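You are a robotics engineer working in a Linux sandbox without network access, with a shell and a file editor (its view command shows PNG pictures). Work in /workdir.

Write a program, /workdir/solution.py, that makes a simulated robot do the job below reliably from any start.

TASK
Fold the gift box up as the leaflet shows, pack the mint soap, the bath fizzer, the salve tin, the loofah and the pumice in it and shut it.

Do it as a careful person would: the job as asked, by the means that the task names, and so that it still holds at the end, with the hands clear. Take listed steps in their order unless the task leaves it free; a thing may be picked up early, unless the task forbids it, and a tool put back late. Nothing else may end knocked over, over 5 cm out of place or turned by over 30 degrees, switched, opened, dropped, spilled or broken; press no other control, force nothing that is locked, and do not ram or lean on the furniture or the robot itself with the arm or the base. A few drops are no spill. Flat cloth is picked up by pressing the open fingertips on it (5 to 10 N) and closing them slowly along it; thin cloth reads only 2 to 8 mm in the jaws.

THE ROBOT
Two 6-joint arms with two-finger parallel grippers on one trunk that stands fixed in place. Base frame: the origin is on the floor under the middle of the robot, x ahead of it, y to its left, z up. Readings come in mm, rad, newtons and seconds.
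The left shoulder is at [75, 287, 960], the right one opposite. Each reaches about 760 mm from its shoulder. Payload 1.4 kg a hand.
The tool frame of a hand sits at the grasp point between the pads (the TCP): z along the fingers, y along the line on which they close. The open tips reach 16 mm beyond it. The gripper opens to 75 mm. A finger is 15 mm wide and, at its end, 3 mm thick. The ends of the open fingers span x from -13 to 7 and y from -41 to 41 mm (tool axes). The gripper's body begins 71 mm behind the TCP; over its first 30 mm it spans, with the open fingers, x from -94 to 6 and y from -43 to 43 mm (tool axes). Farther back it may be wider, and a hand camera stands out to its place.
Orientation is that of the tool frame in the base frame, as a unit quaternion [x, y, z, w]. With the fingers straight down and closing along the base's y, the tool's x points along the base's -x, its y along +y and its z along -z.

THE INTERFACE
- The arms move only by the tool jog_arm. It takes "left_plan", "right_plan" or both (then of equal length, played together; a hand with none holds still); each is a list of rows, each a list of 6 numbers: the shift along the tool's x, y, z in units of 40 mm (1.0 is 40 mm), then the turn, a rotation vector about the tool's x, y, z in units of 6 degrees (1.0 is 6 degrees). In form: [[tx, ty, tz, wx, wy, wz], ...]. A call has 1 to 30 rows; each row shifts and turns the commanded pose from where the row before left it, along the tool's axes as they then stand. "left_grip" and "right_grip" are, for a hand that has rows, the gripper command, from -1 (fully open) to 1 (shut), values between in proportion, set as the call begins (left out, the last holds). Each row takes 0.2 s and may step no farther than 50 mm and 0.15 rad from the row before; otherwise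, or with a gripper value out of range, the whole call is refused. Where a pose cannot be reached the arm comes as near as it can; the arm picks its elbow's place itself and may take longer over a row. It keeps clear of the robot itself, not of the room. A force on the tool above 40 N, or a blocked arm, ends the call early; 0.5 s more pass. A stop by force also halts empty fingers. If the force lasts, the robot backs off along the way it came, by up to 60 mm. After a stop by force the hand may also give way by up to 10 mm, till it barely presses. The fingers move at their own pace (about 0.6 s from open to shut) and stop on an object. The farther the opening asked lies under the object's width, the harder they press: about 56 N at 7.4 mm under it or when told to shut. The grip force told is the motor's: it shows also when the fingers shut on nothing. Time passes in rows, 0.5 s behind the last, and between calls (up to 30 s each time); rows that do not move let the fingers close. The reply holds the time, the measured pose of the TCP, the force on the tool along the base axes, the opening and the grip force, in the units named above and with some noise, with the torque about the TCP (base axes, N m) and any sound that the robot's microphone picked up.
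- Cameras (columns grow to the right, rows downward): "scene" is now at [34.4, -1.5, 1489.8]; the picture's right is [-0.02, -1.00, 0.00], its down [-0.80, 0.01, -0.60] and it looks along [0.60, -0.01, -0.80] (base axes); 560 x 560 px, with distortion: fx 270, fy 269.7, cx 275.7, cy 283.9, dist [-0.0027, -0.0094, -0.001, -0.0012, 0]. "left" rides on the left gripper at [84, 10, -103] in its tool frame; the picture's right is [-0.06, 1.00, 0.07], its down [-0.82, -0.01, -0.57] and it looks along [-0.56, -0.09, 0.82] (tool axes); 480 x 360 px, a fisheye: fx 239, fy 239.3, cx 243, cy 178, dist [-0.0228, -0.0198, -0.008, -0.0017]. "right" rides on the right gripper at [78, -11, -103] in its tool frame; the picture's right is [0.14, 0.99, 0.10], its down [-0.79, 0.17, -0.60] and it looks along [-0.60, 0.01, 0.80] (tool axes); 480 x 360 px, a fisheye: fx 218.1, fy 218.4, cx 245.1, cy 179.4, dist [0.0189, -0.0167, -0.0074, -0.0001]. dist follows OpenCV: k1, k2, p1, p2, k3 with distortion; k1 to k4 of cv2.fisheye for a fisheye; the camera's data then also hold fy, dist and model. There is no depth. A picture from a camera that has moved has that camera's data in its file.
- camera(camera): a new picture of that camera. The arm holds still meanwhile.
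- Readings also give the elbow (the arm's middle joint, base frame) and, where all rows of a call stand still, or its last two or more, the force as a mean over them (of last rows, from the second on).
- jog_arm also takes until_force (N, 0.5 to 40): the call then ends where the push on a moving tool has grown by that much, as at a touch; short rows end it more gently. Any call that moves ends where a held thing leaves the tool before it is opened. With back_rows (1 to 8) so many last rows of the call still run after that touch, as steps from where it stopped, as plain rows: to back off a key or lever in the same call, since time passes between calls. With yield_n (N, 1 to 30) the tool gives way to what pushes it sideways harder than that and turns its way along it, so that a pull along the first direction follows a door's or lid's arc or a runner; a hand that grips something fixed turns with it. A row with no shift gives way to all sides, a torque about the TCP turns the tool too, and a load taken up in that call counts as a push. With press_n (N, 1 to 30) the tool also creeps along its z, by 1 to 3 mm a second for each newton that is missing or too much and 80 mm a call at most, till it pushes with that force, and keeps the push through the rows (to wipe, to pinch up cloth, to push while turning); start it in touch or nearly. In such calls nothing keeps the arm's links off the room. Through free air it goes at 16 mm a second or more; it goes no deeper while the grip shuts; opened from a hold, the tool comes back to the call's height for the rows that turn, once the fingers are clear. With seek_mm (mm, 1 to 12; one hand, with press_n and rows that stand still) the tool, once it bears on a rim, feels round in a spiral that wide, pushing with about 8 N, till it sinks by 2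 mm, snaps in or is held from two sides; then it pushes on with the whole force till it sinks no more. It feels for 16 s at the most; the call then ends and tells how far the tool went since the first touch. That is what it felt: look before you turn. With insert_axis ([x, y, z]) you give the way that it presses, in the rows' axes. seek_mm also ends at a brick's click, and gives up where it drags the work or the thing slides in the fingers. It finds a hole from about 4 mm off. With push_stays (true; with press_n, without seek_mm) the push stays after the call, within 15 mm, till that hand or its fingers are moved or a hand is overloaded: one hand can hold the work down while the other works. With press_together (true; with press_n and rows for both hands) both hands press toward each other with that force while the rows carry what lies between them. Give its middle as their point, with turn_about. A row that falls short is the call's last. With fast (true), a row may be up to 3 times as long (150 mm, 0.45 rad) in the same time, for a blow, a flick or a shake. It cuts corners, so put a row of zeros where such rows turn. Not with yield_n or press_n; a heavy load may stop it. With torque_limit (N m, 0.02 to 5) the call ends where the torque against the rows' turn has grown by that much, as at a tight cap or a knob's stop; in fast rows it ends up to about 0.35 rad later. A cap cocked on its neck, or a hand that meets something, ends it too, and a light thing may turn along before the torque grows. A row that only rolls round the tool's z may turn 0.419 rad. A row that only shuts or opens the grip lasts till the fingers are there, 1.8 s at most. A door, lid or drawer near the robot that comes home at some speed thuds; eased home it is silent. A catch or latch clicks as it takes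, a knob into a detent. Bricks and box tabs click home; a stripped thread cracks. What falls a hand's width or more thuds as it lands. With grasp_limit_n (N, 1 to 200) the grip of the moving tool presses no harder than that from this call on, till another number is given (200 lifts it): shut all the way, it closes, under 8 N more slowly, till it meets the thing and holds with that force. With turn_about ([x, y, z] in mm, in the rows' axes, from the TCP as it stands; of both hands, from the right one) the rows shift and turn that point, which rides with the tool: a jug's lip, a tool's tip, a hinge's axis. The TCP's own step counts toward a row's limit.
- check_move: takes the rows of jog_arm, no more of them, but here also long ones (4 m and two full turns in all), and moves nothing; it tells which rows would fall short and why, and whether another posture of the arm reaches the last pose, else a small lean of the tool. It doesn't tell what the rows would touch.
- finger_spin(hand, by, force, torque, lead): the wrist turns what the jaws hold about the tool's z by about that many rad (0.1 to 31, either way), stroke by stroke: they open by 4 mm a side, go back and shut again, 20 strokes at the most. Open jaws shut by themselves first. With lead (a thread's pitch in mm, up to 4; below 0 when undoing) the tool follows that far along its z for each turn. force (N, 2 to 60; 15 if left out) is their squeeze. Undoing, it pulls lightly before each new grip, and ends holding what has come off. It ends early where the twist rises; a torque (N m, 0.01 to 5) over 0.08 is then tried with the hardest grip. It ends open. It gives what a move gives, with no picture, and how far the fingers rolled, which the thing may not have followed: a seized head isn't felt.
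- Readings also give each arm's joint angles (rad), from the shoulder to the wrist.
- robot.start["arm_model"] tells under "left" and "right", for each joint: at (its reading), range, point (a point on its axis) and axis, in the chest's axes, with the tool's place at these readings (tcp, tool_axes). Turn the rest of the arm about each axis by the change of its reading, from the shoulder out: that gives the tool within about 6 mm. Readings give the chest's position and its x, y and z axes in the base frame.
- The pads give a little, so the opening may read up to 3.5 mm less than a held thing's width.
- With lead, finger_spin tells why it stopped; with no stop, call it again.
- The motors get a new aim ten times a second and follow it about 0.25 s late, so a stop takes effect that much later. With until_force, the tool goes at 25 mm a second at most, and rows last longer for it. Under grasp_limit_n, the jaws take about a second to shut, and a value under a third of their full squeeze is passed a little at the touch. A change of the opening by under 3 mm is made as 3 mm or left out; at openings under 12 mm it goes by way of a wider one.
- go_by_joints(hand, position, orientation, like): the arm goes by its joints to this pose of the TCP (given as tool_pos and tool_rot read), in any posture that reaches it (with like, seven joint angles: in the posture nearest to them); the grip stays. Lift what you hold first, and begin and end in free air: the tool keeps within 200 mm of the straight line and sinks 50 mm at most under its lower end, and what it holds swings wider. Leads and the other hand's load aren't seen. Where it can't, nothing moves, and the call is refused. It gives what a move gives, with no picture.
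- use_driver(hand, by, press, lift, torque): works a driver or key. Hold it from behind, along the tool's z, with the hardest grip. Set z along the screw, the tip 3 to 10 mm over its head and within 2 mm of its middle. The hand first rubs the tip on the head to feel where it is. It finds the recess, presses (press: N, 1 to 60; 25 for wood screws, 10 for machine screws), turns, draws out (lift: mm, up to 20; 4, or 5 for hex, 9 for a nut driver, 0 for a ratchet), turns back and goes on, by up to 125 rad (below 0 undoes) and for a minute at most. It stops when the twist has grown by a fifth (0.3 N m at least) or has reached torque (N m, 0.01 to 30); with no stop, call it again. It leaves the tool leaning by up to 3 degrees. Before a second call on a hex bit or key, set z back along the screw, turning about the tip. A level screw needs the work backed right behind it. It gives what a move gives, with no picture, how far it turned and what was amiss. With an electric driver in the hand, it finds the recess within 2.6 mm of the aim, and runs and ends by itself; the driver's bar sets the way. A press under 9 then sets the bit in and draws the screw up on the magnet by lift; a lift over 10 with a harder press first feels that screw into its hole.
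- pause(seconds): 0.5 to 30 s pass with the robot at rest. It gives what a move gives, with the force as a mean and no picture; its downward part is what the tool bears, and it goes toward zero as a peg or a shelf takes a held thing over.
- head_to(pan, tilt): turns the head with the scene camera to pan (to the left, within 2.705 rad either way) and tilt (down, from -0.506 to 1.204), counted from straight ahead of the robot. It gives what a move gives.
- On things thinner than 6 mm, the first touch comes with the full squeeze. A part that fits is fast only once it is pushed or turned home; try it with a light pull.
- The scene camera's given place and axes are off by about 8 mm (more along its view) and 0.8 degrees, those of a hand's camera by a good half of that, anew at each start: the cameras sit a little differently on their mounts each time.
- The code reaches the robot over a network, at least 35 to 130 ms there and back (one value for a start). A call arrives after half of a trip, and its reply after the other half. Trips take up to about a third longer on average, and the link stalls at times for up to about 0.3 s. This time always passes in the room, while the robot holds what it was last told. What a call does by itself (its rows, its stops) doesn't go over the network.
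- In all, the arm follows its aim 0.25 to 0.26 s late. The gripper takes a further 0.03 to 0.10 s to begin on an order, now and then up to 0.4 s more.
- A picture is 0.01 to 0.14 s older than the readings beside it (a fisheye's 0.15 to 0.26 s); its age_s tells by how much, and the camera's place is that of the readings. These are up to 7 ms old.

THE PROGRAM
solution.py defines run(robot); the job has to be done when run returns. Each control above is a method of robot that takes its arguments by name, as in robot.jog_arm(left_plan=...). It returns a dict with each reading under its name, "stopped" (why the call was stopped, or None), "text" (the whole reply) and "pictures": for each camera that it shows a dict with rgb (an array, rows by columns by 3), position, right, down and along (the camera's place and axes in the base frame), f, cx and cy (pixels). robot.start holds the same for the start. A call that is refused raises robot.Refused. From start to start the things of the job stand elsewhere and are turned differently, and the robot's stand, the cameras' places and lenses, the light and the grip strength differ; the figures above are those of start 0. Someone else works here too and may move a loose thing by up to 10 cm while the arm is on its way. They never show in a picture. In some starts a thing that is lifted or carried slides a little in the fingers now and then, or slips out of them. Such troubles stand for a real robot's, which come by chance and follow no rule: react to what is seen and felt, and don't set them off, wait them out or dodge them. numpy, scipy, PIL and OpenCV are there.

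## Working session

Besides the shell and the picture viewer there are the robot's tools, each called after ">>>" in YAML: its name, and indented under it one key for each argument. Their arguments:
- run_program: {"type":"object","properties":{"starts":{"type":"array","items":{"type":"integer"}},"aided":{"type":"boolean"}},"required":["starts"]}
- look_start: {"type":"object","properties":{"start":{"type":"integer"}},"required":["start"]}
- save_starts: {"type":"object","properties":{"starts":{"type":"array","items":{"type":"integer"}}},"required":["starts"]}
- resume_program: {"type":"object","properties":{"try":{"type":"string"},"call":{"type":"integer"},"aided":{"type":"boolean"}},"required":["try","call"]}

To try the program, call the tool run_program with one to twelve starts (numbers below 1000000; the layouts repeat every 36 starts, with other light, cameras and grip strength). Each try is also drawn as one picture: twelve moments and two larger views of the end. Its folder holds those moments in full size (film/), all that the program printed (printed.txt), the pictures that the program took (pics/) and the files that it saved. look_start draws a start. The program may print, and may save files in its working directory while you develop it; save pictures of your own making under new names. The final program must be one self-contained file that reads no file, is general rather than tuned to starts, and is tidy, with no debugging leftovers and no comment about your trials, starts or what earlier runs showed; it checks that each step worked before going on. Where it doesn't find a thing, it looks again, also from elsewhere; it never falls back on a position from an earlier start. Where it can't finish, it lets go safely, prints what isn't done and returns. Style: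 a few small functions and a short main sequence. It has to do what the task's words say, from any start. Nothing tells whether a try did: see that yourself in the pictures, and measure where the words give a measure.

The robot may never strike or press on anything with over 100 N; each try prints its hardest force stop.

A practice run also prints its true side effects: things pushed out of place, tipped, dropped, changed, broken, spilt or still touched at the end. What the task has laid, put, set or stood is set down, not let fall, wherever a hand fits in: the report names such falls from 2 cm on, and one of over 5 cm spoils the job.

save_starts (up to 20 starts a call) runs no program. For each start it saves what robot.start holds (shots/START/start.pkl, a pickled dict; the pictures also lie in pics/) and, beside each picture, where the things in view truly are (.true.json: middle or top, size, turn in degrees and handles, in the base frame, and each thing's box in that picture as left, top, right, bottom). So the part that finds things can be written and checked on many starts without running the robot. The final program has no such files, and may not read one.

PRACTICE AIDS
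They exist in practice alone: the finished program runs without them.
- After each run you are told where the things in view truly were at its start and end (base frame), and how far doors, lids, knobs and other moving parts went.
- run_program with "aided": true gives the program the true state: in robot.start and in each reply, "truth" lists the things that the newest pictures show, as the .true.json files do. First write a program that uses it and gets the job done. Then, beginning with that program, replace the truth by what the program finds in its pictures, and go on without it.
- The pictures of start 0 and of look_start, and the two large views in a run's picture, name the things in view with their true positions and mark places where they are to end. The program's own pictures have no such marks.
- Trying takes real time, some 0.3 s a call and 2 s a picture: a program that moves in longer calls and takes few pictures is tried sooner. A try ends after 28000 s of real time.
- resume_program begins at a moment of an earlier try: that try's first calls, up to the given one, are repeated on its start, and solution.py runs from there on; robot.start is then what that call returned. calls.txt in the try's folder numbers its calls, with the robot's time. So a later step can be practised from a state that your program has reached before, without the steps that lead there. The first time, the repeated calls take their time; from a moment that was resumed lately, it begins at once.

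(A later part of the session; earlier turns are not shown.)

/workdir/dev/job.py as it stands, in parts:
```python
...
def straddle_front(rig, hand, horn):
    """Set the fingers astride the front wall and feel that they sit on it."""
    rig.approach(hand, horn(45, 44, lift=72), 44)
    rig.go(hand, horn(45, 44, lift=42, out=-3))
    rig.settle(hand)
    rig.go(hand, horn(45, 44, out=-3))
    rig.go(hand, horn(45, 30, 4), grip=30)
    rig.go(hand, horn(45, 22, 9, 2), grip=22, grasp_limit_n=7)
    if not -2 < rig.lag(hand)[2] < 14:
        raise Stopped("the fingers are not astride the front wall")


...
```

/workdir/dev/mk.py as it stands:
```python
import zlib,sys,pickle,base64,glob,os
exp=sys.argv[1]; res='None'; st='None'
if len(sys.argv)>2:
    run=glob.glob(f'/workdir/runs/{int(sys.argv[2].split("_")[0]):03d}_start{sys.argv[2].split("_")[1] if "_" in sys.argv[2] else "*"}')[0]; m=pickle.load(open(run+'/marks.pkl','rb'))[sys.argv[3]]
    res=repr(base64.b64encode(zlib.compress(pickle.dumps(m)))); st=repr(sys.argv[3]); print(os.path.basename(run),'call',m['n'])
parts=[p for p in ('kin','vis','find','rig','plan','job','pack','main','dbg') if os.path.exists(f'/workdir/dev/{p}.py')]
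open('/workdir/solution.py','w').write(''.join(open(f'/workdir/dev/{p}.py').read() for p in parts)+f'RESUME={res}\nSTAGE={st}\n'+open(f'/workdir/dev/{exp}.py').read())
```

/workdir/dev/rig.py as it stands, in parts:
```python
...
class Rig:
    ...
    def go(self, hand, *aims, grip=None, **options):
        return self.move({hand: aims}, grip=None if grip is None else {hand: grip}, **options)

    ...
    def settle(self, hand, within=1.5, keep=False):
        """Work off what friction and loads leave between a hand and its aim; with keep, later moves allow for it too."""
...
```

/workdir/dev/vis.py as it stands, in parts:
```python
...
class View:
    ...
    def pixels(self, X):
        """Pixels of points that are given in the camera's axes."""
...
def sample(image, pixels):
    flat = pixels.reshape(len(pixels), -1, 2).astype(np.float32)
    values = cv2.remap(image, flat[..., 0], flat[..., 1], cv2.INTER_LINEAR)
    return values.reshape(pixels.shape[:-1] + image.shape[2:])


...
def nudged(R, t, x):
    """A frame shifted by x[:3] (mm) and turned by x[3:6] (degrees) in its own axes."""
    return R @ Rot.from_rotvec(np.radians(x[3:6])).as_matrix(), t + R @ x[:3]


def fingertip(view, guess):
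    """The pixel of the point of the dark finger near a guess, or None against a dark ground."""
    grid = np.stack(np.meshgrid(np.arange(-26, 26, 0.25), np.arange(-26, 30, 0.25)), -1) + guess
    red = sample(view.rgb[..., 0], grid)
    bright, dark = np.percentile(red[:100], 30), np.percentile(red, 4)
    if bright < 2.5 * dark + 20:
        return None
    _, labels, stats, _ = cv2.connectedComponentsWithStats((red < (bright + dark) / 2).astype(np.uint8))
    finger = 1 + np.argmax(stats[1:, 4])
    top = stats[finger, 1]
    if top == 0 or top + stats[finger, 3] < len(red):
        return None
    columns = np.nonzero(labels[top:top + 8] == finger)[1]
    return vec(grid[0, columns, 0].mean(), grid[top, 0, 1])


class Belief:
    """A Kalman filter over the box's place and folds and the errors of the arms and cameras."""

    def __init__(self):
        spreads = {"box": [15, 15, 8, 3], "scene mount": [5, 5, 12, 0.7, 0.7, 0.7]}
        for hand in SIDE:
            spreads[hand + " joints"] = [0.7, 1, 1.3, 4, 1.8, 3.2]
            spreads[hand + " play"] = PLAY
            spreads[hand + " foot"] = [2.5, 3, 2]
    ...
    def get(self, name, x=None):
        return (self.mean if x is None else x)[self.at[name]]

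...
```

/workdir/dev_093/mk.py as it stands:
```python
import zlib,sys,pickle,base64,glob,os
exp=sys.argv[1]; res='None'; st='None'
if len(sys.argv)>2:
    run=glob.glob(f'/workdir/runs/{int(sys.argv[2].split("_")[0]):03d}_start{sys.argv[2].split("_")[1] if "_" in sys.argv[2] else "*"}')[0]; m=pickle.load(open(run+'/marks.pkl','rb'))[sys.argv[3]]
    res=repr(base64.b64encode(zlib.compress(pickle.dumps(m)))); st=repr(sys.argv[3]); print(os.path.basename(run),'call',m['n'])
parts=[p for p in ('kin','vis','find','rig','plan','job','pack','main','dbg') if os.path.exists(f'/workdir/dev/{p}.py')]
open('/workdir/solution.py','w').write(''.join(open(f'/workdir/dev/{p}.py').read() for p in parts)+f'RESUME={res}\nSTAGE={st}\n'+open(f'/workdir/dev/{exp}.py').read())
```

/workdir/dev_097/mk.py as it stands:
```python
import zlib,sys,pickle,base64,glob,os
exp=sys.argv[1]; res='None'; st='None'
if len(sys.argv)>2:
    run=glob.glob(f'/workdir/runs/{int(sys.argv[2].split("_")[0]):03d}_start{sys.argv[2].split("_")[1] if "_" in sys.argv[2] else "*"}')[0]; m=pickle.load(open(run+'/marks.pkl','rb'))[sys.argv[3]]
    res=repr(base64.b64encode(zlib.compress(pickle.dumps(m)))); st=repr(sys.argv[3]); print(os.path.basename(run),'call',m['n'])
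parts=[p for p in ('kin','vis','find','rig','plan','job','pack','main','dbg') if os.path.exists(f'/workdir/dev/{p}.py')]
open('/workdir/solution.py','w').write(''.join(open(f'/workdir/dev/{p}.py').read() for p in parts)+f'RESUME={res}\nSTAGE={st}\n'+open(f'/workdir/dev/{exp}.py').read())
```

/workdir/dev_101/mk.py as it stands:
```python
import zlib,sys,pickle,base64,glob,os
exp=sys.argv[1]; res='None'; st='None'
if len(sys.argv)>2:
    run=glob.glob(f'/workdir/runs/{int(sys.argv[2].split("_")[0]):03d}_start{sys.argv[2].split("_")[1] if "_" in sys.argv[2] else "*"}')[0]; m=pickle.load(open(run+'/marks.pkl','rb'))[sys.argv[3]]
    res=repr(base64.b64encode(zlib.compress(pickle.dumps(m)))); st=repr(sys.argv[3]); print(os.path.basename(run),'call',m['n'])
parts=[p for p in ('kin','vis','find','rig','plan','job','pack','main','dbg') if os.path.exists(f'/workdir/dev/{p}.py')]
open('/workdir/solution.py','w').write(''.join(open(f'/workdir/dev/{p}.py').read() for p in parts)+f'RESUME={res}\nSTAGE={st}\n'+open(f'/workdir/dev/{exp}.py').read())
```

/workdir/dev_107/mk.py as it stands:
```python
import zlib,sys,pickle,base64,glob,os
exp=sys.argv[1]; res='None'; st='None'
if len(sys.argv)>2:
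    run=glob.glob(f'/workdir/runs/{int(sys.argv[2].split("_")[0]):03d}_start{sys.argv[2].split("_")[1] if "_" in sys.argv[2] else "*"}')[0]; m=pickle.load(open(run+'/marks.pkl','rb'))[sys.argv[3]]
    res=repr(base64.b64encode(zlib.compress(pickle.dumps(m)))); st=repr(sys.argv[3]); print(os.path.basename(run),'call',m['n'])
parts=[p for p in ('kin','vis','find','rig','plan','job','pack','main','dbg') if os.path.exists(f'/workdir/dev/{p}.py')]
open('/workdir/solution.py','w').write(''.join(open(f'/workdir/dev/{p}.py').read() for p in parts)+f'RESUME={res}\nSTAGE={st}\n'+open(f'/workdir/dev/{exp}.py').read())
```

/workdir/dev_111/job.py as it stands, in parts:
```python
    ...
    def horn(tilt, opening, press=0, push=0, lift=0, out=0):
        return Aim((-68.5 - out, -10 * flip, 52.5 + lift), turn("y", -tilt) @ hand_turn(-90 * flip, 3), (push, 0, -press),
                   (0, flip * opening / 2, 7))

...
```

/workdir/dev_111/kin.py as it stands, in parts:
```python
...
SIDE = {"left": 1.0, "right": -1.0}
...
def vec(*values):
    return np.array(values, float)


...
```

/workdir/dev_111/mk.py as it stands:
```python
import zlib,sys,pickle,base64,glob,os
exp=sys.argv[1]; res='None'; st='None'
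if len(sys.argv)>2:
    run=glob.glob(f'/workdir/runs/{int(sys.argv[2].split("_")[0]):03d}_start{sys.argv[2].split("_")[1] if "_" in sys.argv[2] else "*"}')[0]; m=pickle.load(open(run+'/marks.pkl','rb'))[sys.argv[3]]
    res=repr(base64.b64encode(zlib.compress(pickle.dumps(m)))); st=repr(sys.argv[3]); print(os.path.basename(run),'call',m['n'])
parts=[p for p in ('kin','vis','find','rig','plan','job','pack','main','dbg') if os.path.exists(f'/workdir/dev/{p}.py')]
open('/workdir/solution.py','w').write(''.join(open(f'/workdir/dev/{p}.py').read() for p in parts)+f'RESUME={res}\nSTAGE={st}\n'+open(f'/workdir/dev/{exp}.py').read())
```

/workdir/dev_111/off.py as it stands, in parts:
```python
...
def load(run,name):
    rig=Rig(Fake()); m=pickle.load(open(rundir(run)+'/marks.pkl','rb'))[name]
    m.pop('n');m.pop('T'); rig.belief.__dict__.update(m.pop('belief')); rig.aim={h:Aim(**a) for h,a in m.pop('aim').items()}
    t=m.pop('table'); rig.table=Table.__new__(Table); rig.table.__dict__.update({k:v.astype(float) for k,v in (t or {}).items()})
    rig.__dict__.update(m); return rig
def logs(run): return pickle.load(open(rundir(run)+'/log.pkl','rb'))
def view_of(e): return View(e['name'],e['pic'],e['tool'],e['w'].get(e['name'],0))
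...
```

```bash
cd /workdir && cat dev/off.py; cat > /tmp/fg.py <<'E'
exec(open('/workdir/dev/ev.py').read().split("if __name__")[0])
r=sys.argv[1]; h=sys.argv[2]; ims=[]
for i,e in enumerate(logs(r)):
    if e['name']!=h: continue
    B=Belief(); B.mean=e['before'][0]; v=view_of(e)
    o=e['w'][h]; tips=np.array([[6.0,s*(o/2+1.6),16.0] for s in(-1,1)])
    R,p=nudged(*v.mount,B.get(h+' mount')); px=v.pixels((tips-p)@R); f=[fingertip(v,g) for g in px]
    print(i,e['n'],'w%.0f'%o,B.get(h+' mount').round(1),[None if a is None else (a-g).round(1).tolist() for a,g in zip(f,px)],np.round(e.get('shares',[]),2))
    if len(ims)<3:
        im=v.rgb[...,::-1].astype(np.uint8).copy()
        for a,g in zip(f,px):
            cv2.circle(im,tuple(g.round().astype(int).tolist()),3,(255,0,0),1)
            if a is not None: cv2.circle(im,tuple(a.round().astype(int).tolist()),2,(0,200,0),1)
        ims.append(cv2.resize(im[110:260,120:320],(480,360)))
cv2.imwrite('/tmp/a.png',np.hstack(ims))
E
python3 /tmp/fg.py 117_500011 right
```

```text
import sys,pickle,json,glob,copy,os; sys.path.insert(0,'/workdir/dev')
for _f in ('kin','vis','find','rig','plan','job','pack','main'):
    if os.path.exists(f'/workdir/dev/{_f}.py'): exec(compile(open(f'/workdir/dev/{_f}.py').read(),f'/workdir/dev/{_f}.py','exec'))
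np.set_printoptions(precision=1,suppress=True,linewidth=200)
from mont import mont
O=hand_turn
class Fake:
    def __init__(s):
        s.start=pickle.load(open('/workdir/shots/27/start.pkl','rb'))
def rundir(run): return glob.glob('/workdir/runs/%03d_start%s'%(int(str(run).split('_')[0]),(str(run)+'_*').split('_')[1]))[0]
def load(run,name):
    rig=Rig(Fake()); m=pickle.load(open(rundir(run)+'/marks.pkl','rb'))[name]
    m.pop('n');m.pop('T'); rig.belief.__dict__.update(m.pop('belief')); rig.aim={h:Aim(**a) for h,a in m.pop('aim').items()}
    t=m.pop('table'); rig.table=Table.__new__(Table); rig.table.__dict__.update({k:v.astype(float) for k,v in (t or {}).items()})
    rig.__dict__.update(m); return rig
def logs(run): return pickle.load(open(rundir(run)+'/log.pkl','rb'))
def view_of(e): return View(e['name'],e['pic'],e['tool'],e['w'].get(e['name'],0))
ITEMS=('pumice','mint soap','loofah','salve tin','bath fizzer')
def shot(s,cam='scene'):
    st=pickle.load(open(f'/workdir/shots/{s}/start.pkl','rb'))
    tr=json.load(open(glob.glob(f'/workdir/shots/{s}/pics/*{cam}*.true.json')[0])); tr=tr if isinstance(tr,list) else tr.get('things',tr)
    return st,{t['name']:t for t in tr}
def draw_treats(B,v,mid,reach,found,cell=1.5):
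    steps=np.arange(-reach-20,reach+20,cell); grid=np.stack(np.meshgrid(steps,steps,indexing='ij'),-1)+mid[:2]
    im=from_above(B,v,grid,mid[2]+11)[...,::-1].astype(np.uint8).copy()
    for t in found:
        c=((t.place[:2]-grid[0,0])/cell)[::-1].astype(int)
        cv2.ellipse(im,(int(c[0]),int(c[1])),(int(t.length/2/cell),int(t.width/2/cell)),90-t.heading,0,360,(0,0,255) if t.score>.5 else (255,0,0),1)
        cv2.putText(im,f'{t.score*100:.0f}',(int(c[0])-8,int(c[1])+4),0,0.4,(0,0,0),1)
    return im
4 17 w75 [ 2.8 -1.4 22.8  0.   0.2  0.2] [[1.7, 0.2], [-0.1, -0.8]] [0.7]
5 20 w75 [ 2.9 -1.9 22.  -0.2  0.1  0.2] [[19.1, 0.8], [-0.1, -1.8]] [0.5]
6 23 w75 [ 2.9 -1.9 22.  -0.2  0.1  0.2] [[21.9, -9.0], [0.7, -0.5]] [0.7]
35 197 w0 [ 2.9 -2.  21.5 -0.2  0.1  0.2] [[10.9, -6.2], [7.5, -2.2]] [0.7]
39 220 w0 [ 3.2 -2.4 18.1 -0.4  0.1  0.2] [[13.1, -0.2], [7.2, -1.2]] [0.7]
46 261 w0 [ 3.1 -2.3 17.2 -0.4  0.2  0.2] [[13.5, 0.5], [7.8, -0.5]] [1.]
53 302 w0 [ 3.2 -2.1 17.4 -0.3  0.1  0.2] [[12.3, 0.8], [6.5, -0.2]] [0.7]
67 387 w75 [ 3.3 -2.  17.5 -0.2  0.   0.2] [[15.7, -0.5], None] [0.8]
69 421 w30 [ 3.4 -1.9 16.9 -0.2 -0.   0.2] [[12.8, -1.0], [6.4, -1.5]] [0.7]
```

View /tmp/a.png

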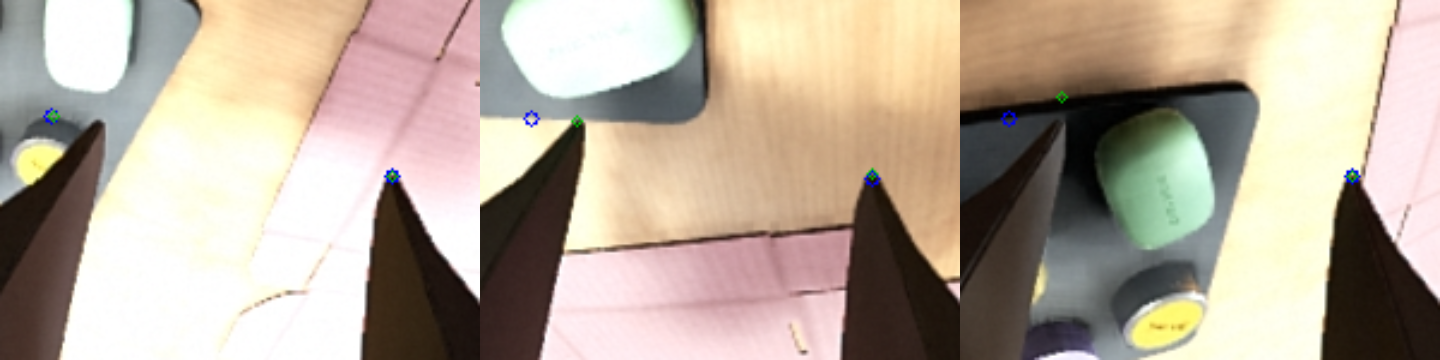

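```bash
cd /workdir && ls runs/115_start500011/pics | head -20; cat runs/115_start500011/pics/*_right.json | head -c 900; echo; head -12 runs/115_start500011/calls.txt; ls runs | wc -l; ls shots | wc -l; sed -n 1,20p dev/find.py | head -5; grep -n "PLAY\b\|EDGE_NOISE" dev/vis.py | head -3
```

```text
000_left.json
000_left.png
000_right.json
000_right.png
000_scene.json
000_scene.png
005_scene.json
005_scene.png
008_left.json
008_left.png
012_left.json
012_left.png
016_left.json
016_left.png
021_right.json
021_right.png
025_right.json
025_right.png
029_right.json
029_right.png
{"position": [218.8, -405.6, 1060.1], "right": [-0.2029, 0.979, -0.0205], "down": [0.819, 0.1811, 0.5445], "along": [0.5367, 0.0936, -0.8386], "f": 229.7, "cx": 238.3, "cy": 179.5, "fy": 230.0, "dist": [-0.0, -0.0304, -0.0077, -0.0003], "model": "fisheye", "age_s": 0.206}{"position": [231.4, 89.5, 985.2], "right": [-0.4979, 0.8645, 0.0681], "down": [0.6624, 0.3286, 0.6732], "along": [0.5597, 0.3803, -0.7363], "f": 229.7, "cx": 238.3, "cy": 179.5, "fy": 230.0, "dist": [-0.0, -0.0304, -0.0077, -0.0003], "model": "fisheye", "age_s": 0.195}{"position": [310.7, 1.8, 907.0], "right": [-0.9993, 0.0265, -0.0265], "down": [0.0002, 0.7106, 0.7036], "along": [0.0375, 0.7032, -0.7101], "f": 229.7, "cx": 238.3, "cy": 179.5, "fy": 230.0, "dist": [-0.0, -0.0304, -0.0077, -0.0003], "model": "fisheye", "age_s": 0.189}{"position": [235.1, 10.7, 912.4], "right": [-0.1726, 0.8475, 0.5019], "down": [0.7689, 
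1 3.0 s jog_arm
2 4.0 s head_to
3 5.1 s pause
4 5.1 s camera
5 8.5 s jog_arm
6 9.5 s pause
7 9.6 s camera
8 12.0 s jog_arm
9 13.1 s pause
10 13.1 s camera
11 16.8 s jog_arm
12 17.8 s pause
200
36


CELL = 4.0
MAP = np.stack(np.meshgrid(np.arange(100, 920, CELL), np.arange(-560, 800, CELL), indexing="ij"), -1)
BOARD = np.array(mirrored([(-120, 85), (120, 85)]), float)
2:EDGE_NOISE = 1.5
4:PLAY = [0.15, 0.12, 0.12, 0.3, 0.3, 0.3]
208:            weight = clear / (1 + ((offsets - J @ change) / scale) ** 2) ** 2 / ((0.3 * reach) ** 2 + EDGE_NOISE ** 2)
```

```bash
cd /workdir && cat > /tmp/ft.py <<'E'
exec(open('/workdir/dev/off.py').read())
import collections
def tip(red_image, guess):
    grid = np.stack(np.meshgrid(np.arange(-26, 26, 0.25), np.arange(-26, 30, 0.25)), -1) + guess
    red = sample(red_image, grid)
    bright, dark = np.percentile(red[:100], 30), np.percentile(red, 4)
    if bright < 2.5 * dark + 20: return None
    _, labels, stats, _ = cv2.connectedComponentsWithStats((red < (bright + dark) / 2).astype(np.uint8))
    finger = 1 + np.argmax(stats[1:, 4]); top = stats[finger, 1]
    if top == 0 or top + stats[finger, 3] < len(red): return None
    columns = np.nonzero(labels[top:top + 8] == finger)[1]
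    wid=[np.ptp(np.nonzero(labels[top:top + n] == finger)[1])/4 for n in (8,24,40)]
    return vec(grid[0, columns, 0].mean(), grid[top, 0, 1],*wid)
D={}
for f in sorted(glob.glob('/workdir/runs/*/log.pkl')):
    n=int(f.split('/')[-2][:3]); s=f.split('/')[-2].split('start')[1]
    if n<91: continue
    L=pickle.load(open(f,'rb'))
    if not L or L[0]['n']>8: continue
    for h in SIDE:
        E=[e for e in L if e['name']==h and e['w'][h]>70]
        if len(E)<3: continue
        v=view_of(E[0]); o=75.1; tips=np.array([[6.0,k*(o/2+1.6),16.0] for k in(-1,1)]); R,p=v.mount; px=v.pixels((tips-p)@R)
        st=cv2.imread(os.path.dirname(f)+f'/pics/000_{h}.png')[...,2].astype(np.float32)
        D[s,h]=(px,st,[e['pic']['rgb'][...,0].astype(np.float32) for e in E])
pickle.dump(D,open('/tmp/D.pkl','wb'))
good=[];bad=[];C=collections.Counter()
for k,(px,st,ims) in D.items():
    for g in px:
        F=[tip(im,g) for im in [st]+ims]; ok=[f for f in F if f is not None]
        M=tip(np.max([st]+ims[:3],0),g); ref=np.median(ok+([M] if M is not None else []),0)[:2]
        for i,f in enumerate(F):
            if f is not None: (good if np.linalg.norm(f[:2]-ref)<2.5 else bad).append((k,i,np.linalg.norm(f[:2]-ref),f[2:]))
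        for name,im in (('start',st),('first',ims[0]),('max1',np.max([st]+ims[:1],0)),('max2',np.max([st]+ims[:2],0)),('max3',np.max([st]+ims[:3],0)),('m3',np.max(ims[:3],0)),('all',np.max([st]+ims,0))):
            f=tip(im,g); r='none' if f is None else 'ok' if np.linalg.norm(f[:2]-ref)<2.5 else 'bad'; C[name,r]+=1
            if r!='ok' and name in('max1','max3'): print(k,name,r,None if f is None else (f[:2]-ref,f[2:]),ref-g)
print(len(D),sorted(C.items())); print(np.percentile([g[3] for g in good],[0,1,50,95,99,100],axis=0))
for b in bad: print(*b)
E
python3 /tmp/ft.py 2>&1 | tail -70
```

```text
('28', 'right') 7 9.000763710309391 [ 7.  23.8 23.8]
('29', 'left') 0 12.780075538251651 [25.5 30.5 44.8]
('29', 'left') 27 17.97259919216891 [16.5 22.  25. ]
('29', 'left') 28 20.075875747909453 [16.2 19.8 23.2]
('29', 'right') 1 23.7999783450835 [11.  16.8 21.2]
('29', 'right') 3 19.47926421202789 [15.  28.  38.5]
('29', 'right') 9 12.267385039982257 [ 1.5  4.  14.8]
('29', 'right') 10 8.514853992889167 [ 1.8  4.5 14. ]
('30', 'right') 13 38.80705349726991 [2.  6.  9.2]
('30', 'right') 14 38.80705349726991 [2.  6.  9.2]
('30', 'right') 9 26.374959299424805 [ 4.  28.2 28.2]
('30', 'right') 10 28.077420398204907 [ 2.   5.5 24.2]
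('31', 'right') 8 26.221135718517935 [ 1.2  6.5 10.2]
('31', 'right') 15 34.09550851708523 [2.2 5.2 7.2]
('31', 'right') 16 34.08269593950315 [2.2 5.2 7.2]
('31', 'right') 9 14.400166747729964 [16.8 31.8 34. ]
('31', 'right') 10 12.75859109956364 [19.  30.8 33.5]
('35', 'left') 0 28.90870590212969 [ 2.   7.2 31.5]
('35', 'left') 13 28.52502231722715 [ 2.8  9.2 31.8]
('35', 'left') 19 29.657133290280342 [ 3.5 10.8 17.8]
('35', 'left') 14 17.608914315616925 [ 3.2  6.5 19.2]
('35', 'left') 15 18.637353021928636 [3.5 7.5 9.2]
('35', 'right') 4 18.127457504586932 [2.5 4.8 6.2]
('41', 'right') 4 16.57884231680888 [ 3.  15.  20.2]
('41', 'right') 0 31.538690873559503 [ 5.   9.2 13. ]
('41', 'right') 1 31.503773643423685 [ 5.   9.2 13. ]
('41', 'right') 2 31.46741241623166 [ 5.   9.5 13. ]
('41', 'right') 3 31.415283274039204 [ 5.   9.5 13.5]
('41', 'right') 4 3.020150512671965 [ 3.8 12.2 21. ]
('36', 'left') 10 42.71910590825926 [0.5 2.2 3.5]
('36', 'left') 12 22.622600426593596 [ 0. 25. 25.]
('36', 'right') 3 17.326397448628875 [ 0.8 19.8 20.5]
('36', 'right') 4 27.692947269973818 [ 2.8 30.8 31.5]
('37', 'right') 5 21.116703836880582 [10.5 26.8 29.8]
('39', 'right') 3 10.416722444547897 [0.2 0.2 3.2]
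('39', 'right') 16 35.81584033084056 [1.5 4.8 7.5]
('39', 'right') 17 35.86272692175774 [1.2 4.5 7.5]
('39', 'right') 4 30.30175020865264 [ 4.2 13.2 32. ]
('43', 'right') 1 19.310886577067066 [12.8 19.5 25.8]
('53', 'right') 11 29.375741433560613 [ 0.2  1.5 31.2]
('53', 'right') 12 30.74043170279558 [0.2 1.2 2.8]
('58', 'right') 7 16.63005218208969 [10.2 15.  19.8]
('58', 'right') 8 16.40177386436243 [10.5 15.2 20. ]
('38', 'right') 7 28.064836358390355 [10.  15.5 19.2]
('57', 'right') 11 29.62905654455889 [ 4.  15.8 24.8]
('57', 'right') 12 28.464766339467985 [ 4.5 14.  23.5]
('57', 'right') 15 25.722050758003064 [ 3.5 11.  18.2]
('57', 'right') 16 26.70433982203493 [ 3.2 11.  18.8]
('57', 'right') 0 25.976040339603834 [ 4.2 30.  32. ]
('57', 'right') 18 21.400726962896957 [ 1.8  5.5 28.2]
('72', 'right') 4 17.704203905826553 [20.5 22.8 23.8]
('75', 'right') 2 3.500275495156468 [ 7.2  9.8 11.8]
('75', 'right') 4 29.761627679273158 [12.  42.5 50. ]
('113', 'right') 4 15.896485558496433 [ 2.5 13.5 18.5]
('113', 'right') 4 30.24423665824046 [ 3.5 18.  22. ]
('44', 'left') 0 30.42978364555619 [ 2.8  9.2 15.5]
('44', 'left') 9 25.604156124092697 [ 3.2 29.5 31.2]
('44', 'left') 10 26.053934848304113 [ 2.8 27.  30.2]
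('44', 'left') 12 25.278387897131516 [ 3.2 30.  31.8]
('44', 'right') 6 19.459951667560482 [ 8.5 16.2 18.5]
('44', 'right') 0 7.26634549344011 [ 6.8 10.8 13.2]
('45', 'left') 0 27.812860938469957 [ 4.2 32.  33. ]
('45', 'right') 4 6.055892180529878 [ 2.2 11.5 16. ]
('500011', 'right') 1 17.724138505263397 [27.8 28.8 28.8]
('500011', 'right') 3 21.789192447157056 [18.2 48.  51.8]
('71', 'left') 9 10.15334835910649 [34.2 35.2 35.8]
('71', 'left') 10 3.723004201680652 [34.8 35.5 36. ]
('71', 'left') 11 32.0298870828233 [ 2.8  7.  34. ]
('71', 'right') 0 35.732767049737404 [ 3.5 40.2 43.8]
('71', 'right') 4 17.50212599235821 [4.2 5.2 9. ]
```

```bash
cd /workdir && python3 /tmp/ft.py 2>&1 | head -24 | cut -c1-420; python3 /tmp/ft.py 2>&1 | grep "') 1 "
```

```text
('41', 'right') max1 bad (array([-29.9,  10. ]), array([ 5. ,  9.2, 13.5])) [24.1 -8.2]
('41', 'right') max3 bad (array([-29.9,  10. ]), array([ 5.2,  9.5, 13.5])) [24.1 -8.2]
('37', 'left') max3 none None [8.5 3.2]
98 [(('all', 'bad'), 1), (('all', 'none'), 4), (('all', 'ok'), 191), (('first', 'bad'), 5), (('first', 'ok'), 191), (('m3', 'bad'), 1), (('m3', 'none'), 1), (('m3', 'ok'), 194), (('max1', 'bad'), 1), (('max1', 'ok'), 195), (('max2', 'bad'), 1), (('max2', 'none'), 1), (('max2', 'ok'), 194), (('max3', 'bad'), 1), (('max3', 'none'), 1), (('max3', 'ok'), 194), (('start', 'bad'), 13), (('start', 'none'), 10), (('start', '
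[[ 2.5  5.5  8. ]
 [ 3.8  7.   9.8]
 [ 5.   8.8 12.2]
 [ 5.8 10.  14. ]
 [ 6.  14.8 24.9]
 [30.8 35.  41.5]]
('14', 'left') 36 6.2972168991840825 [0.2 4.8 6.8]
('14', 'left') 37 4.422509044135049 [ 2.   5.8 15. ]
('14', 'left') 36 3.386150690846364 [21.8 51.8 51.8]
('14', 'right') 5 28.75723668653615 [ 3.5 11.8 20.5]
('2', 'left') 15 29.821747619535454 [ 0.8 33.5 34.5]
('2', 'left') 16 30.50519232281707 [ 1.   2.8 33. ]
('2', 'left') 22 29.774722452946992 [ 1.  33.2 34. ]
('2', 'left') 23 34.08199147783862 [0.8 2.8 5. ]
('9', 'right') 4 13.001896993089261 [ 8.2 15.5 24. ]
('11', 'left') 8 30.255218648963712 [ 2.   6.  31.8]
('12', 'right') 1 14.736922523069882 [ 9.8 15.8 17.8]
('12', 'right') 3 17.30637972085387 [33.  38.8 42. ]
('12', 'right') 0 20.017648978409127 [ 3.5 24.2 25. ]
('12', 'right') 4 5.999492148777295 [ 7.  18.  27.5]
('12', 'right') 1 14.736922523069882 [ 9.8 15.8 17.8]
('29', 'right') 1 23.7999783450835 [11.  16.8 21.2]
('41', 'right') 1 31.503773643423685 [ 5.   9.2 13. ]
('43', 'right') 1 19.310886577067066 [12.8 19.5 25.8]
('500011', 'right') 1 17.724138505263397 [27.8 28.8 28.8]
```

```bash
cd /workdir && cat > /tmp/ft2.py <<'E'
exec(open('/workdir/dev/off.py').read())
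import collections
def tip(red_image, guess):
    grid = np.stack(np.meshgrid(np.arange(-26, 26, 0.25), np.arange(-26, 30, 0.25)), -1) + guess
    red = sample(red_image, grid)
    bright, dark = np.percentile(red[:100], 30), np.percentile(red, 4)
    if bright < 2.5 * dark + 20: return None
    _, labels, stats, _ = cv2.connectedComponentsWithStats((red < (bright + dark) / 2).astype(np.uint8))
    finger = 1 + np.argmax(stats[1:, 4]); top = stats[finger, 1]
    end, below = (grid[0, np.nonzero(labels[top:top + rows] == finger)[1], 0] for rows in (8, 40))
    pointed = 3.2 < np.ptp(end) < 6.5 and 9 < np.ptp(below) < 15.5
    return vec(end.mean(), grid[top, 0, 1]) if pointed and top > 0 and top + stats[finger, 3] == len(red) else None
D=pickle.load(open('/tmp/D.pkl','rb')); C=collections.Counter(); dev=[]
for k,(px,st,ims) in D.items():
    for g in px:
        ref=tip(np.maximum(st,ims[0]),g)
        if ref is None: print(k,'no ref'); ref=np.median([f for im in ims for f in [tip(im,g)] if f is not None],0)
        dev.append(ref-g)
        for name,I in (('alone',ims),('max',[np.maximum(st,im) for im in ims])):
            F=[tip(im,g) for im in I]; R=['-' if f is None else 'o' if np.linalg.norm(f-ref)<2.5 else 'X' for f in F]
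            for r in R: C[name,r]+=1
            if 'X' in R or R[0]!='o': print(k,name,''.join(R),[np.round(f-ref) for f,r in zip(F,R) if r=='X'])
print(C); print(np.percentile(dev,[0,5,50,95,100],axis=0))
E
python3 /tmp/ft2.py
```

```text
('12', 'right') alone -o-ooo []
('13', 'right') alone -ooooooo []
('24', 'right') alone -ooo-- []
('29', 'right') alone -o--oooooo-- []
('35', 'left') alone ooooooooooooo-Xooooooo [array([ 16., -10.])]
('43', 'right') alone -o--ooo-oo-oo-oo-oo-oo-oo-oo-oo-oo-oo-oo-oo-oo- []
('500011', 'right') alone -o-o []
('500011', 'right') max oooX [array([  4., -21.])]
Counter({('max', 'o'): 3734, ('alone', 'o'): 3277, ('alone', '-'): 656, ('max', '-'): 199, ('alone', 'X'): 1, ('max', 'X'): 1})
[[-13.9 -10.5]
 [ -9.3  -8.1]
 [ -0.6  -0.2]
 [  8.5   6.6]
 [ 15.7  10.2]]
```

```bash
cd /workdir && cat dev/ed.py && python3 - <<'E'
import re
p='dev/vis.py'; s=open(p).read()
old=s[s.index("    if top == 0 or top + stats[finger, 3] < len(red):"):s.index("class Belief:")]
new='''    end, below = (grid[0, np.nonzero(labels[top:top + rows] == finger)[1], 0] for rows in (8, 40))
    pointed = 3.2 < np.ptp(end) < 6.5 and 9 < np.ptp(below) < 15.5
    return vec(end.mean(), grid[top, 0, 1]) if pointed and 0 < top == len(red) - stats[finger, 3] else None


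'''
s=s.replace(old,new).replace("or None against a dark ground.","or None if something dark merges with it.")
open(p,'w').write(s)
p='dev/job.py'; s=open(p).read()
s=s.replace('''    rig.go(hand, horn(45, 44, lift=42, out=-3))
    rig.settle(hand)
    rig.go(hand, horn(45, 44, out=-3))
''','''    rig.go(hand, horn(45, 44, lift=45, out=14), horn(45, 44, lift=22, out=6))
    rig.settle(hand)
    rig.go(hand, horn(45, 44, lift=12, out=-5), horn(45, 44, out=-5))
''')
open(p,'w').write(s)
E
python3 dev/mk.py e1 119_500011 860
```

```text
def sub(f,a,b,n=1):
    s=open(f'/workdir/dev/{f}.py').read(); assert a in s,(f,a); open(f'/workdir/dev/{f}.py','w').write(s.replace(a,b) if n==0 else s.replace(a,b,n))
def cut(f,a,b,new):
    s=open(f'/workdir/dev/{f}.py').read(); i=s.index(a); j=s.index(b,i) if b else len(s); open(f'/workdir/dev/{f}.py','w').write(s[:i]+new+s[j:])
119_start500011 call 860
```

>>> resume_program:
  try: "119_start500011"
  call: 860
  aided: true

```text
start 500011: the program ran to its end; ended at 1308 s after 32 calls; force stops 0; side effects: none; picture: runs/123_start500011/film.png
truly, at the start (base frame, mm): gift box middle [358.0, 343.0, 747.0], turned -76.0 degrees; mint soap middle [372.0, 74.0, 764.0], turned 19.0 degrees; gift box inside top [359.0, 344.0, 748.0], turned -76.0 degrees; bath fizzer middle [480.0, 27.0, 765.0], turned -118.0 degrees; salve tin middle [456.0, 83.0, 764.0], turned 66.0 degrees; loofah middle [397.0, 4.0, 766.0]; pumice middle [442.0, -61.0, 765.0], turned 137.0 degrees; gift box right front ear middle [287.0, 202.0, 747.0], turned to -0.0 degrees (shut 90.0, open 0.0); gift box right side middle [386.0, 226.0, 747.0], turned to 0.0 degrees (shut 90.0, open 0.0); gift box front wall middle [259.0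, 320.0, 747.0], turned to -0.0 degrees (shut 90.0, open 0.0); gift box wall top middle [232.0, 313.0, 747.0], turned to -0.0 degrees (shut 90.0, open 0.0); gift box inner wall middle [206.0, 307.0, 747.0], turned to -0.0 degrees (shut 90.0, open 0.0); gift box right back ear middle [484.0, 249.0, 747.0], turned to 0.0 degrees (shut 90.0, open 0.0); gift box back wall middle [456.0, 367.0, 747.0], turned to -0.0 degrees (shut 90.0, open 0.0); gift box left front ear middle [230.0, 437.0, 747.0], turned to -0.0 degrees (shut 90.0, open 0.0); gift box left side middle [329.0, 461.0, 747.0], turned to 0.0 degrees (shut 90.0, open 0.0)
truly, at the end (base frame, mm): gift box middle [352.0, 228.0, 747.0], turned -2.0 degrees; mint soap middle [294.0, 202.0, 758.0], turned 27.0 degrees; gift box inside top [352.0, 230.0, 748.0], turned -2.0 degrees; bath fizzer middle [407.0, 254.0, 759.0], turned 102.0 degrees; salve tin middle [348.0, 221.0, 758.0], turned 50.0 degrees; loofah middle [397.0, 196.0, 760.0]; pumice middle [309.0, 269.0, 759.0], turned 69.0 degrees; gift box left back ear middle [287.0, 305.0, 770.0], turned to 89.5 degrees (shut 90.0, open 0.0); gift box back wall middle [355.0, 306.0, 771.0], turned to 87.4 degrees (shut 90.0, open 0.0); gift box right back ear middle [424.0, 299.0, 771.0], turned to 89.5 degrees (shut 90.0, open 0.0); gift box left lid wing middle [261.0, 236.0, 777.0], turned to 91.9 degrees (shut 90.0, open 0.0); gift box lid middle [352.0, 235.0, 795.0], turned to 92.7 degrees (shut 90.0, open 0.0); gift box left side middle [256.0, 232.0, 771.0], turned to 91.5 degrees (shut 90.0, open 0.0); gift box right lid wing middle [443.0, 229.0, 777.0], turned to 91.9 degrees (shut 90.0, open 0.0); gift box right side middle [448.0, 224.0, 771.0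], turned to 90.6 degrees (shut 90.0, open 0.0); gift box wall top middle [349.0, 155.0, 795.0], turned to 93.9 degrees (shut 90.0, open 0.0)
truly, parts that move: gift box right front ear turns from 90 (shut) to 0 (open) degrees: -0 at the start, -0 to -0 on the way, -0 at the end; gift box right side turns from 90 (shut) to 0 (open) degrees: 0 at the start, 0 to 90.6 on the way, 90.6 at the end; gift box front wall turns from 90 (shut) to 0 (open) degrees: -0 at the start, -0 to 89.5 on the way, 89.4 at the end; gift box wall top turns from 90 (shut) to 0 (open) degrees: -0 at the start, -0 to 94 on the way, 93.9 at the end; gift box inner wall turns from 90 (shut) to 0 (open) degrees: -0 at the start, -0 to 85.7 on the way, 85.3 at the end; gift box right back ear turns from 90 (shut) to 0 (open) degrees: 0 at the start, 0 to 89.5 on the way, 89.5 at the end; gift box back wall turns from 90 (shut) to 0 (open) degrees: -0 at the start, -0 to 90.5 on the way, 87.4 at the end; gift box left front ear turns from 90 (shut) to 0 (open) degrees: -0 at the start, -0 to -0 on the way, -0 at the end
```

```bash
cd /workdir && dev/T 123_500011 860-895; python3 dev/mk.py e1 117_71 835
```

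```text
862 r -68,-10,124 d -6,-2,-1 F -2,3,2 w44 rfe=90 rs=91 front=89 top=94 inner=86 rbe=89 back=21 lfe=90 ls=92 lbe=88 lw=92 rw=92 flap=72 [-3 0 1] -1.0
866 r -74,-10,74 d -1,1,-1 F -5,5,2 w44  [-7 6 2] -1.5
867 r -64,-10,52 d 0,0,5 F 0,0,2 w44  [-5 6 2] -1.5
868 r -68,-10,52 d -3,-1,-4 F 0,-2,2 w30 back=17 [-2 2 2] -4.5
869 r -68,-10,52 d -6,0,-8 F -2,0,9 w26 back=20 [-1 2 5] -4.5 tilt2
870 l 301,0,146 d 2,0,5 F -5,4,-2 w0 lid=-2 
872 l 301,0,41 d 1,1,2 F 0,0,1 w0  
873 l 175,0,168 d -8,4,0 F 3,-3,0 w0 lid=7 [-1 2 6] -4.5 tilt3
874 l 52,0,173 d -2,3,0 F 3,-3,2 w0  [-1 2 7] -4.5 tilt4
875 l -16,0,132 d 3,4,-1 F 2,-3,2 w0 back=90 lid=49 
876 r -68,-10,52 d -6,0,-6 F -2,0,6 w25  
877 l -34,0,101 d 12,5,10 F 6,1,12 w0 lid=60 flap=68 [-1 1 5] -4.5 tilt3
879 r -68,-10,52 d -10,0,-17 F -7,6,1 w23 back=83 lid=64 flap=95 [-8 0 2] -4.5
879 r -68,-10,52 d -10,0,-17 F -7,6,1 w23  
880 l -43,0,72 d 13,3,14 F 10,4,22 w0 lid=76 flap=103 [-12 0 2] -4.5
881 r -84,-10,82 d -15,5,-29 F 0,0,-3 w23 back=86 lid=82 [-27 1 2] -4.5
882 r -138,-10,122 d 0,2,-9 F 6,-6,0 w23 flap=92 [-27 1 2] -3.5
883 l -48,0,52 d -2,6,-2 F 3,1,14 w0 back=89 lid=94 flap=86 
885 l -48,0,182 d -3,2,-5 F 0,1,-2 w0  
888 l 307,95,196 d -3,-6,-9 F -5,3,-2 w0  
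889 r -733,91,196 d 1,6,5 F 3,4,-2 w23 back=87 lbe=90 
117_start71 call 835
```

>>> resume_program:
  try: "117_start71"
  call: 835
  aided: true

```text
start 71: the program ran to its end; ended at 1279 s after 33 calls; force stops 0; side effects: none; picture: runs/124_start71/film.png
truly, at the start (base frame, mm): gift box middle [457.0, 195.0, 745.0], turned -96.0 degrees; mint soap middle [388.0, -117.0, 761.0], turned 48.0 degrees; gift box inside top [459.0, 195.0, 746.0], turned -96.0 degrees; bath fizzer middle [488.0, -57.0, 763.0], turned 31.0 degrees; salve tin middle [522.0, -164.0, 762.0], turned -7.0 degrees; loofah middle [435.0, -183.0, 763.0]; pumice middle [554.0, -221.0, 763.0], turned 26.0 degrees; treats board middle [496.0, -167.0, 748.0], turned 35.0 degrees; gift box right front ear middle [342.0, 86.0, 745.0], turned to -0.0 degrees (shut 90.0, open 0.0); gift box inner wall middle [302.0, 212.0, 745.0], turned to -0.0 degrees (shut 90.0, open 0.0); gift box wall top middle [329.0, 209.0, 745.0], turned to -0.0 degrees (shut 90.0, open 0.0); gift box front wall middle [356.0, 206.0, 745.0], turned to -0.0 degrees (shut 90.0, open 0.0); gift box right side middle [444.0, 75.0, 745.0], turned to 0.0 degrees (shut 90.0, open 0.0); gift box left front ear middle [368.0, 327.0, 745.0], turned to -0.0 degrees (shut 90.0, open 0.0); gift box left side middle [470.0, 316.0, 745.0], turned to 0.0 degrees (shut 90.0, open 0.0); gift box right back ear middle [544.0, 64.0, 745.0], turned to 0.0 degrees (shut 90.0, open 0.0)
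truly, at the end (base frame, mm): gift box middle [347.0, 82.0, 745.0], turned -11.0 degrees; mint soap middle [289.0, 63.0, 756.0], turned 17.0 degrees; gift box inside top [348.0, 83.0, 746.0], turned -11.0 degrees; bath fizzer middle [341.0, 87.0, 757.0], turned 22.0 degrees; salve tin middle [399.0, 112.0, 757.0], turned 72.0 degrees; loofah middle [301.0, 126.0, 758.0]; pumice middle [386.0, 54.0, 758.0], turned 121.0 degrees; gift box left back ear middle [294.0, 167.0, 769.0], turned to 89.5 degrees (shut 90.0, open 0.0); treats board middle [496.0, -167.0, 748.0], turned 35.0 degrees; gift box back wall middle [362.0, 158.0, 769.0], turned to 87.5 degrees (shut 90.0, open 0.0)
truly, parts that move: gift box right front ear turns from 90 (shut) to 0 (open) degrees: -0 at the start, -0 to -0 on the way, -0 at the end; gift box inner wall turns from 90 (shut) to 0 (open) degrees: -0 at the start, -0 to 98.3 on the way, 96.2 at the end; gift box wall top turns from 90 (shut) to 0 (open) degrees: -0 at the start, -0 to 82.9 on the way, 82.9 at the end; gift box front wall turns from 90 (shut) to 0 (open) degrees: -0 at the start, -0 to 89.5 on the way, 89.5 at the end; gift box right side turns from 90 (shut) to 0 (open) degrees: 0 at the start, 0 to 90.4 on the way, 90.4 at the end; gift box left front ear turns from 90 (shut) to 0 (open) degrees: -0 at the start, -0 to -0 on the way, -0 at the end; gift box left side turns from 90 (shut) to 0 (open) degrees: 0 at the start, 0 to 91.6 on the way, 91.5 at the end; gift box right back ear turns from 90 (shut) to 0 (open) degrees: 0 at the start, 0 to 88 on the way, 88 at the end
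```

```bash
cd /workdir && dev/T 124_71 835-870
```

```text
837 r -68,-10,124 d -3,4,-2 F -2,2,1 w44 rfe=90 inner=98 top=81 front=90 rs=90 lfe=90 ls=92 rbe=88 back=22 lbe=89 lw=93 rw=93 flap=71 [-4 -2 1] -0.3
841 r -75,-10,74 d 2,2,1 F -2,2,2 w44  
842 r -75,-10,74 d 0,1,-1 F -1,0,1 w44  
843 r -64,-10,52 d 1,2,-1 F -1,1,1 w44  
844 r -68,-10,52 d -1,1,-5 F 1,0,2 w30  [-5 -2 1] -0.3
845 r -68,-10,52 d -2,1,-8 F -3,0,10 w26  
846 l 301,0,147 d 1,3,1 F 0,0,1 w0  [-7 -2 2] -0.3 tilt1
848 l 301,0,42 d 3,-2,3 F -1,2,1 w0  
849 l 175,0,168 d -8,2,0 F 1,-1,-2 w0 lid=8 [-7 -2 3] -0.3 tilt2
850 l 52,0,173 d -3,-1,1 F 1,-1,1 w0  
851 l -16,0,132 d 0,1,2 F 0,0,2 w0 lid=47 
852 r -68,-10,52 d -4,1,-6 F -2,1,3 w25  
853 l -34,0,101 d 3,1,8 F 3,0,8 w0 back=90 lid=62 [-7 -2 2] -0.3 tilt1
855 r -68,-10,52 d -6,0,-7 F 0,1,2 w23 inner=96 top=83 back=84 lid=66 flap=88 [-8 -3 1] -0.3
855 r -68,-10,52 d -6,0,-7 F 0,1,2 w23  
856 l -43,0,72 d 3,0,6 F 1,2,8 w0 back=90 lid=78 flap=106 [-10 -4 1] -0.3
857 r -85,-10,82 d -2,0,-4 F 1,-2,-1 w23 back=88 lid=84 flap=93 [-15 -2 1] -1.3
858 r -139,-10,122 d -1,-2,-3 F 1,-1,-2 w23  
859 l -48,0,52 d 5,1,-2 F 3,4,13 w0 lid=94 flap=85 
861 l -48,0,182 d 1,-1,-7 F 0,-1,-1 w0  
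864 l 440,174,197 d -3,-4,-6 F -5,3,-3 w0  
865 r -580,-31,197 d -1,3,2 F 1,3,-2 w23  
```

```bash
cd /workdir && dev/T 120_71 841-857; dev/T 109_44 1-2000 | grep " r -68,-10,52"; dev/T 108_57 1-2000 | grep " r -68,-10,52"
```

```text
841 r -68,-10,78 d 1,0,3 F 0,0,2 w30  [-4 -2 1] -0.3
842 r -68,-10,78 d 1,0,0 F -1,1,2 w30  
843 r -68,-10,52 d -1,1,-4 F -1,1,6 w30  
844 r -68,-10,52 d -2,2,-6 F 0,1,5 w25  
845 l 301,0,147 d 1,4,1 F -2,3,0 w0  
847 l 301,0,42 d 2,1,2 F 0,1,1 w0  
848 l 175,0,168 d -10,2,-2 F 2,-1,-2 w0 lid=8 
849 l 52,0,173 d -1,0,1 F 2,-2,0 w0 lid=11 
850 l -16,0,132 d 0,0,2 F 1,3,1 w0 lid=49 
851 r -68,-10,52 d -2,1,-5 F 0,0,2 w24  
852 l -34,0,101 d 3,0,7 F 3,0,6 w0 lid=63 
854 r -68,-10,52 d -3,0,-6 F -3,4,4 w23 lid=68 flap=89 
854 r -68,-10,52 d -3,0,-6 F -3,4,4 w23  
855 l -43,0,72 d -1,-1,7 F 2,1,9 w0 lid=79 flap=106 [-7 -3 1] -0.3
856 r -85,-10,82 d 0,2,-4 F 1,-1,-1 w23 lid=84 flap=92 [-15 -2 1] -1.3
857 r -139,-10,122 d 0,1,-3 F 2,-3,-1 w23  
835 r -68,-10,52 d -3,1,-3 F 1,-1,2 w30  
836 r -68,-10,52 d -1,3,-6 F 0,0,6 w22  [-7 -2 0] -0.3
843 r -68,-10,52 d -2,3,-6 F 0,2,2 w22  
846 r -68,-10,52 d -5,4,-7 F -2,3,2 w22 lid=67 flap=89 [-11 -3 0] -0.3
846 r -68,-10,52 d -5,4,-7 F -2,3,2 w22  
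```

```bash
cd /workdir && sed -i 's/rig.go(hand, horn(45, 30, 4), grip=30)/rig.go(hand, horn(45, 30, 2), grip=30)/' dev/job.py && python3 dev/final.py && cp solution.py final_v3.py && rm -rf dev_125 && cp -r dev dev_125 && wc -l solution.py
```

```text
unused in tip_ways ['folds']
unused in roll_ways ['name']
unused in lock_ways ['folds', 'name']
unused in shut_ways ['name']
unused run
unused __getattr__
1956 lines; longest 142
1956 solution.py
```

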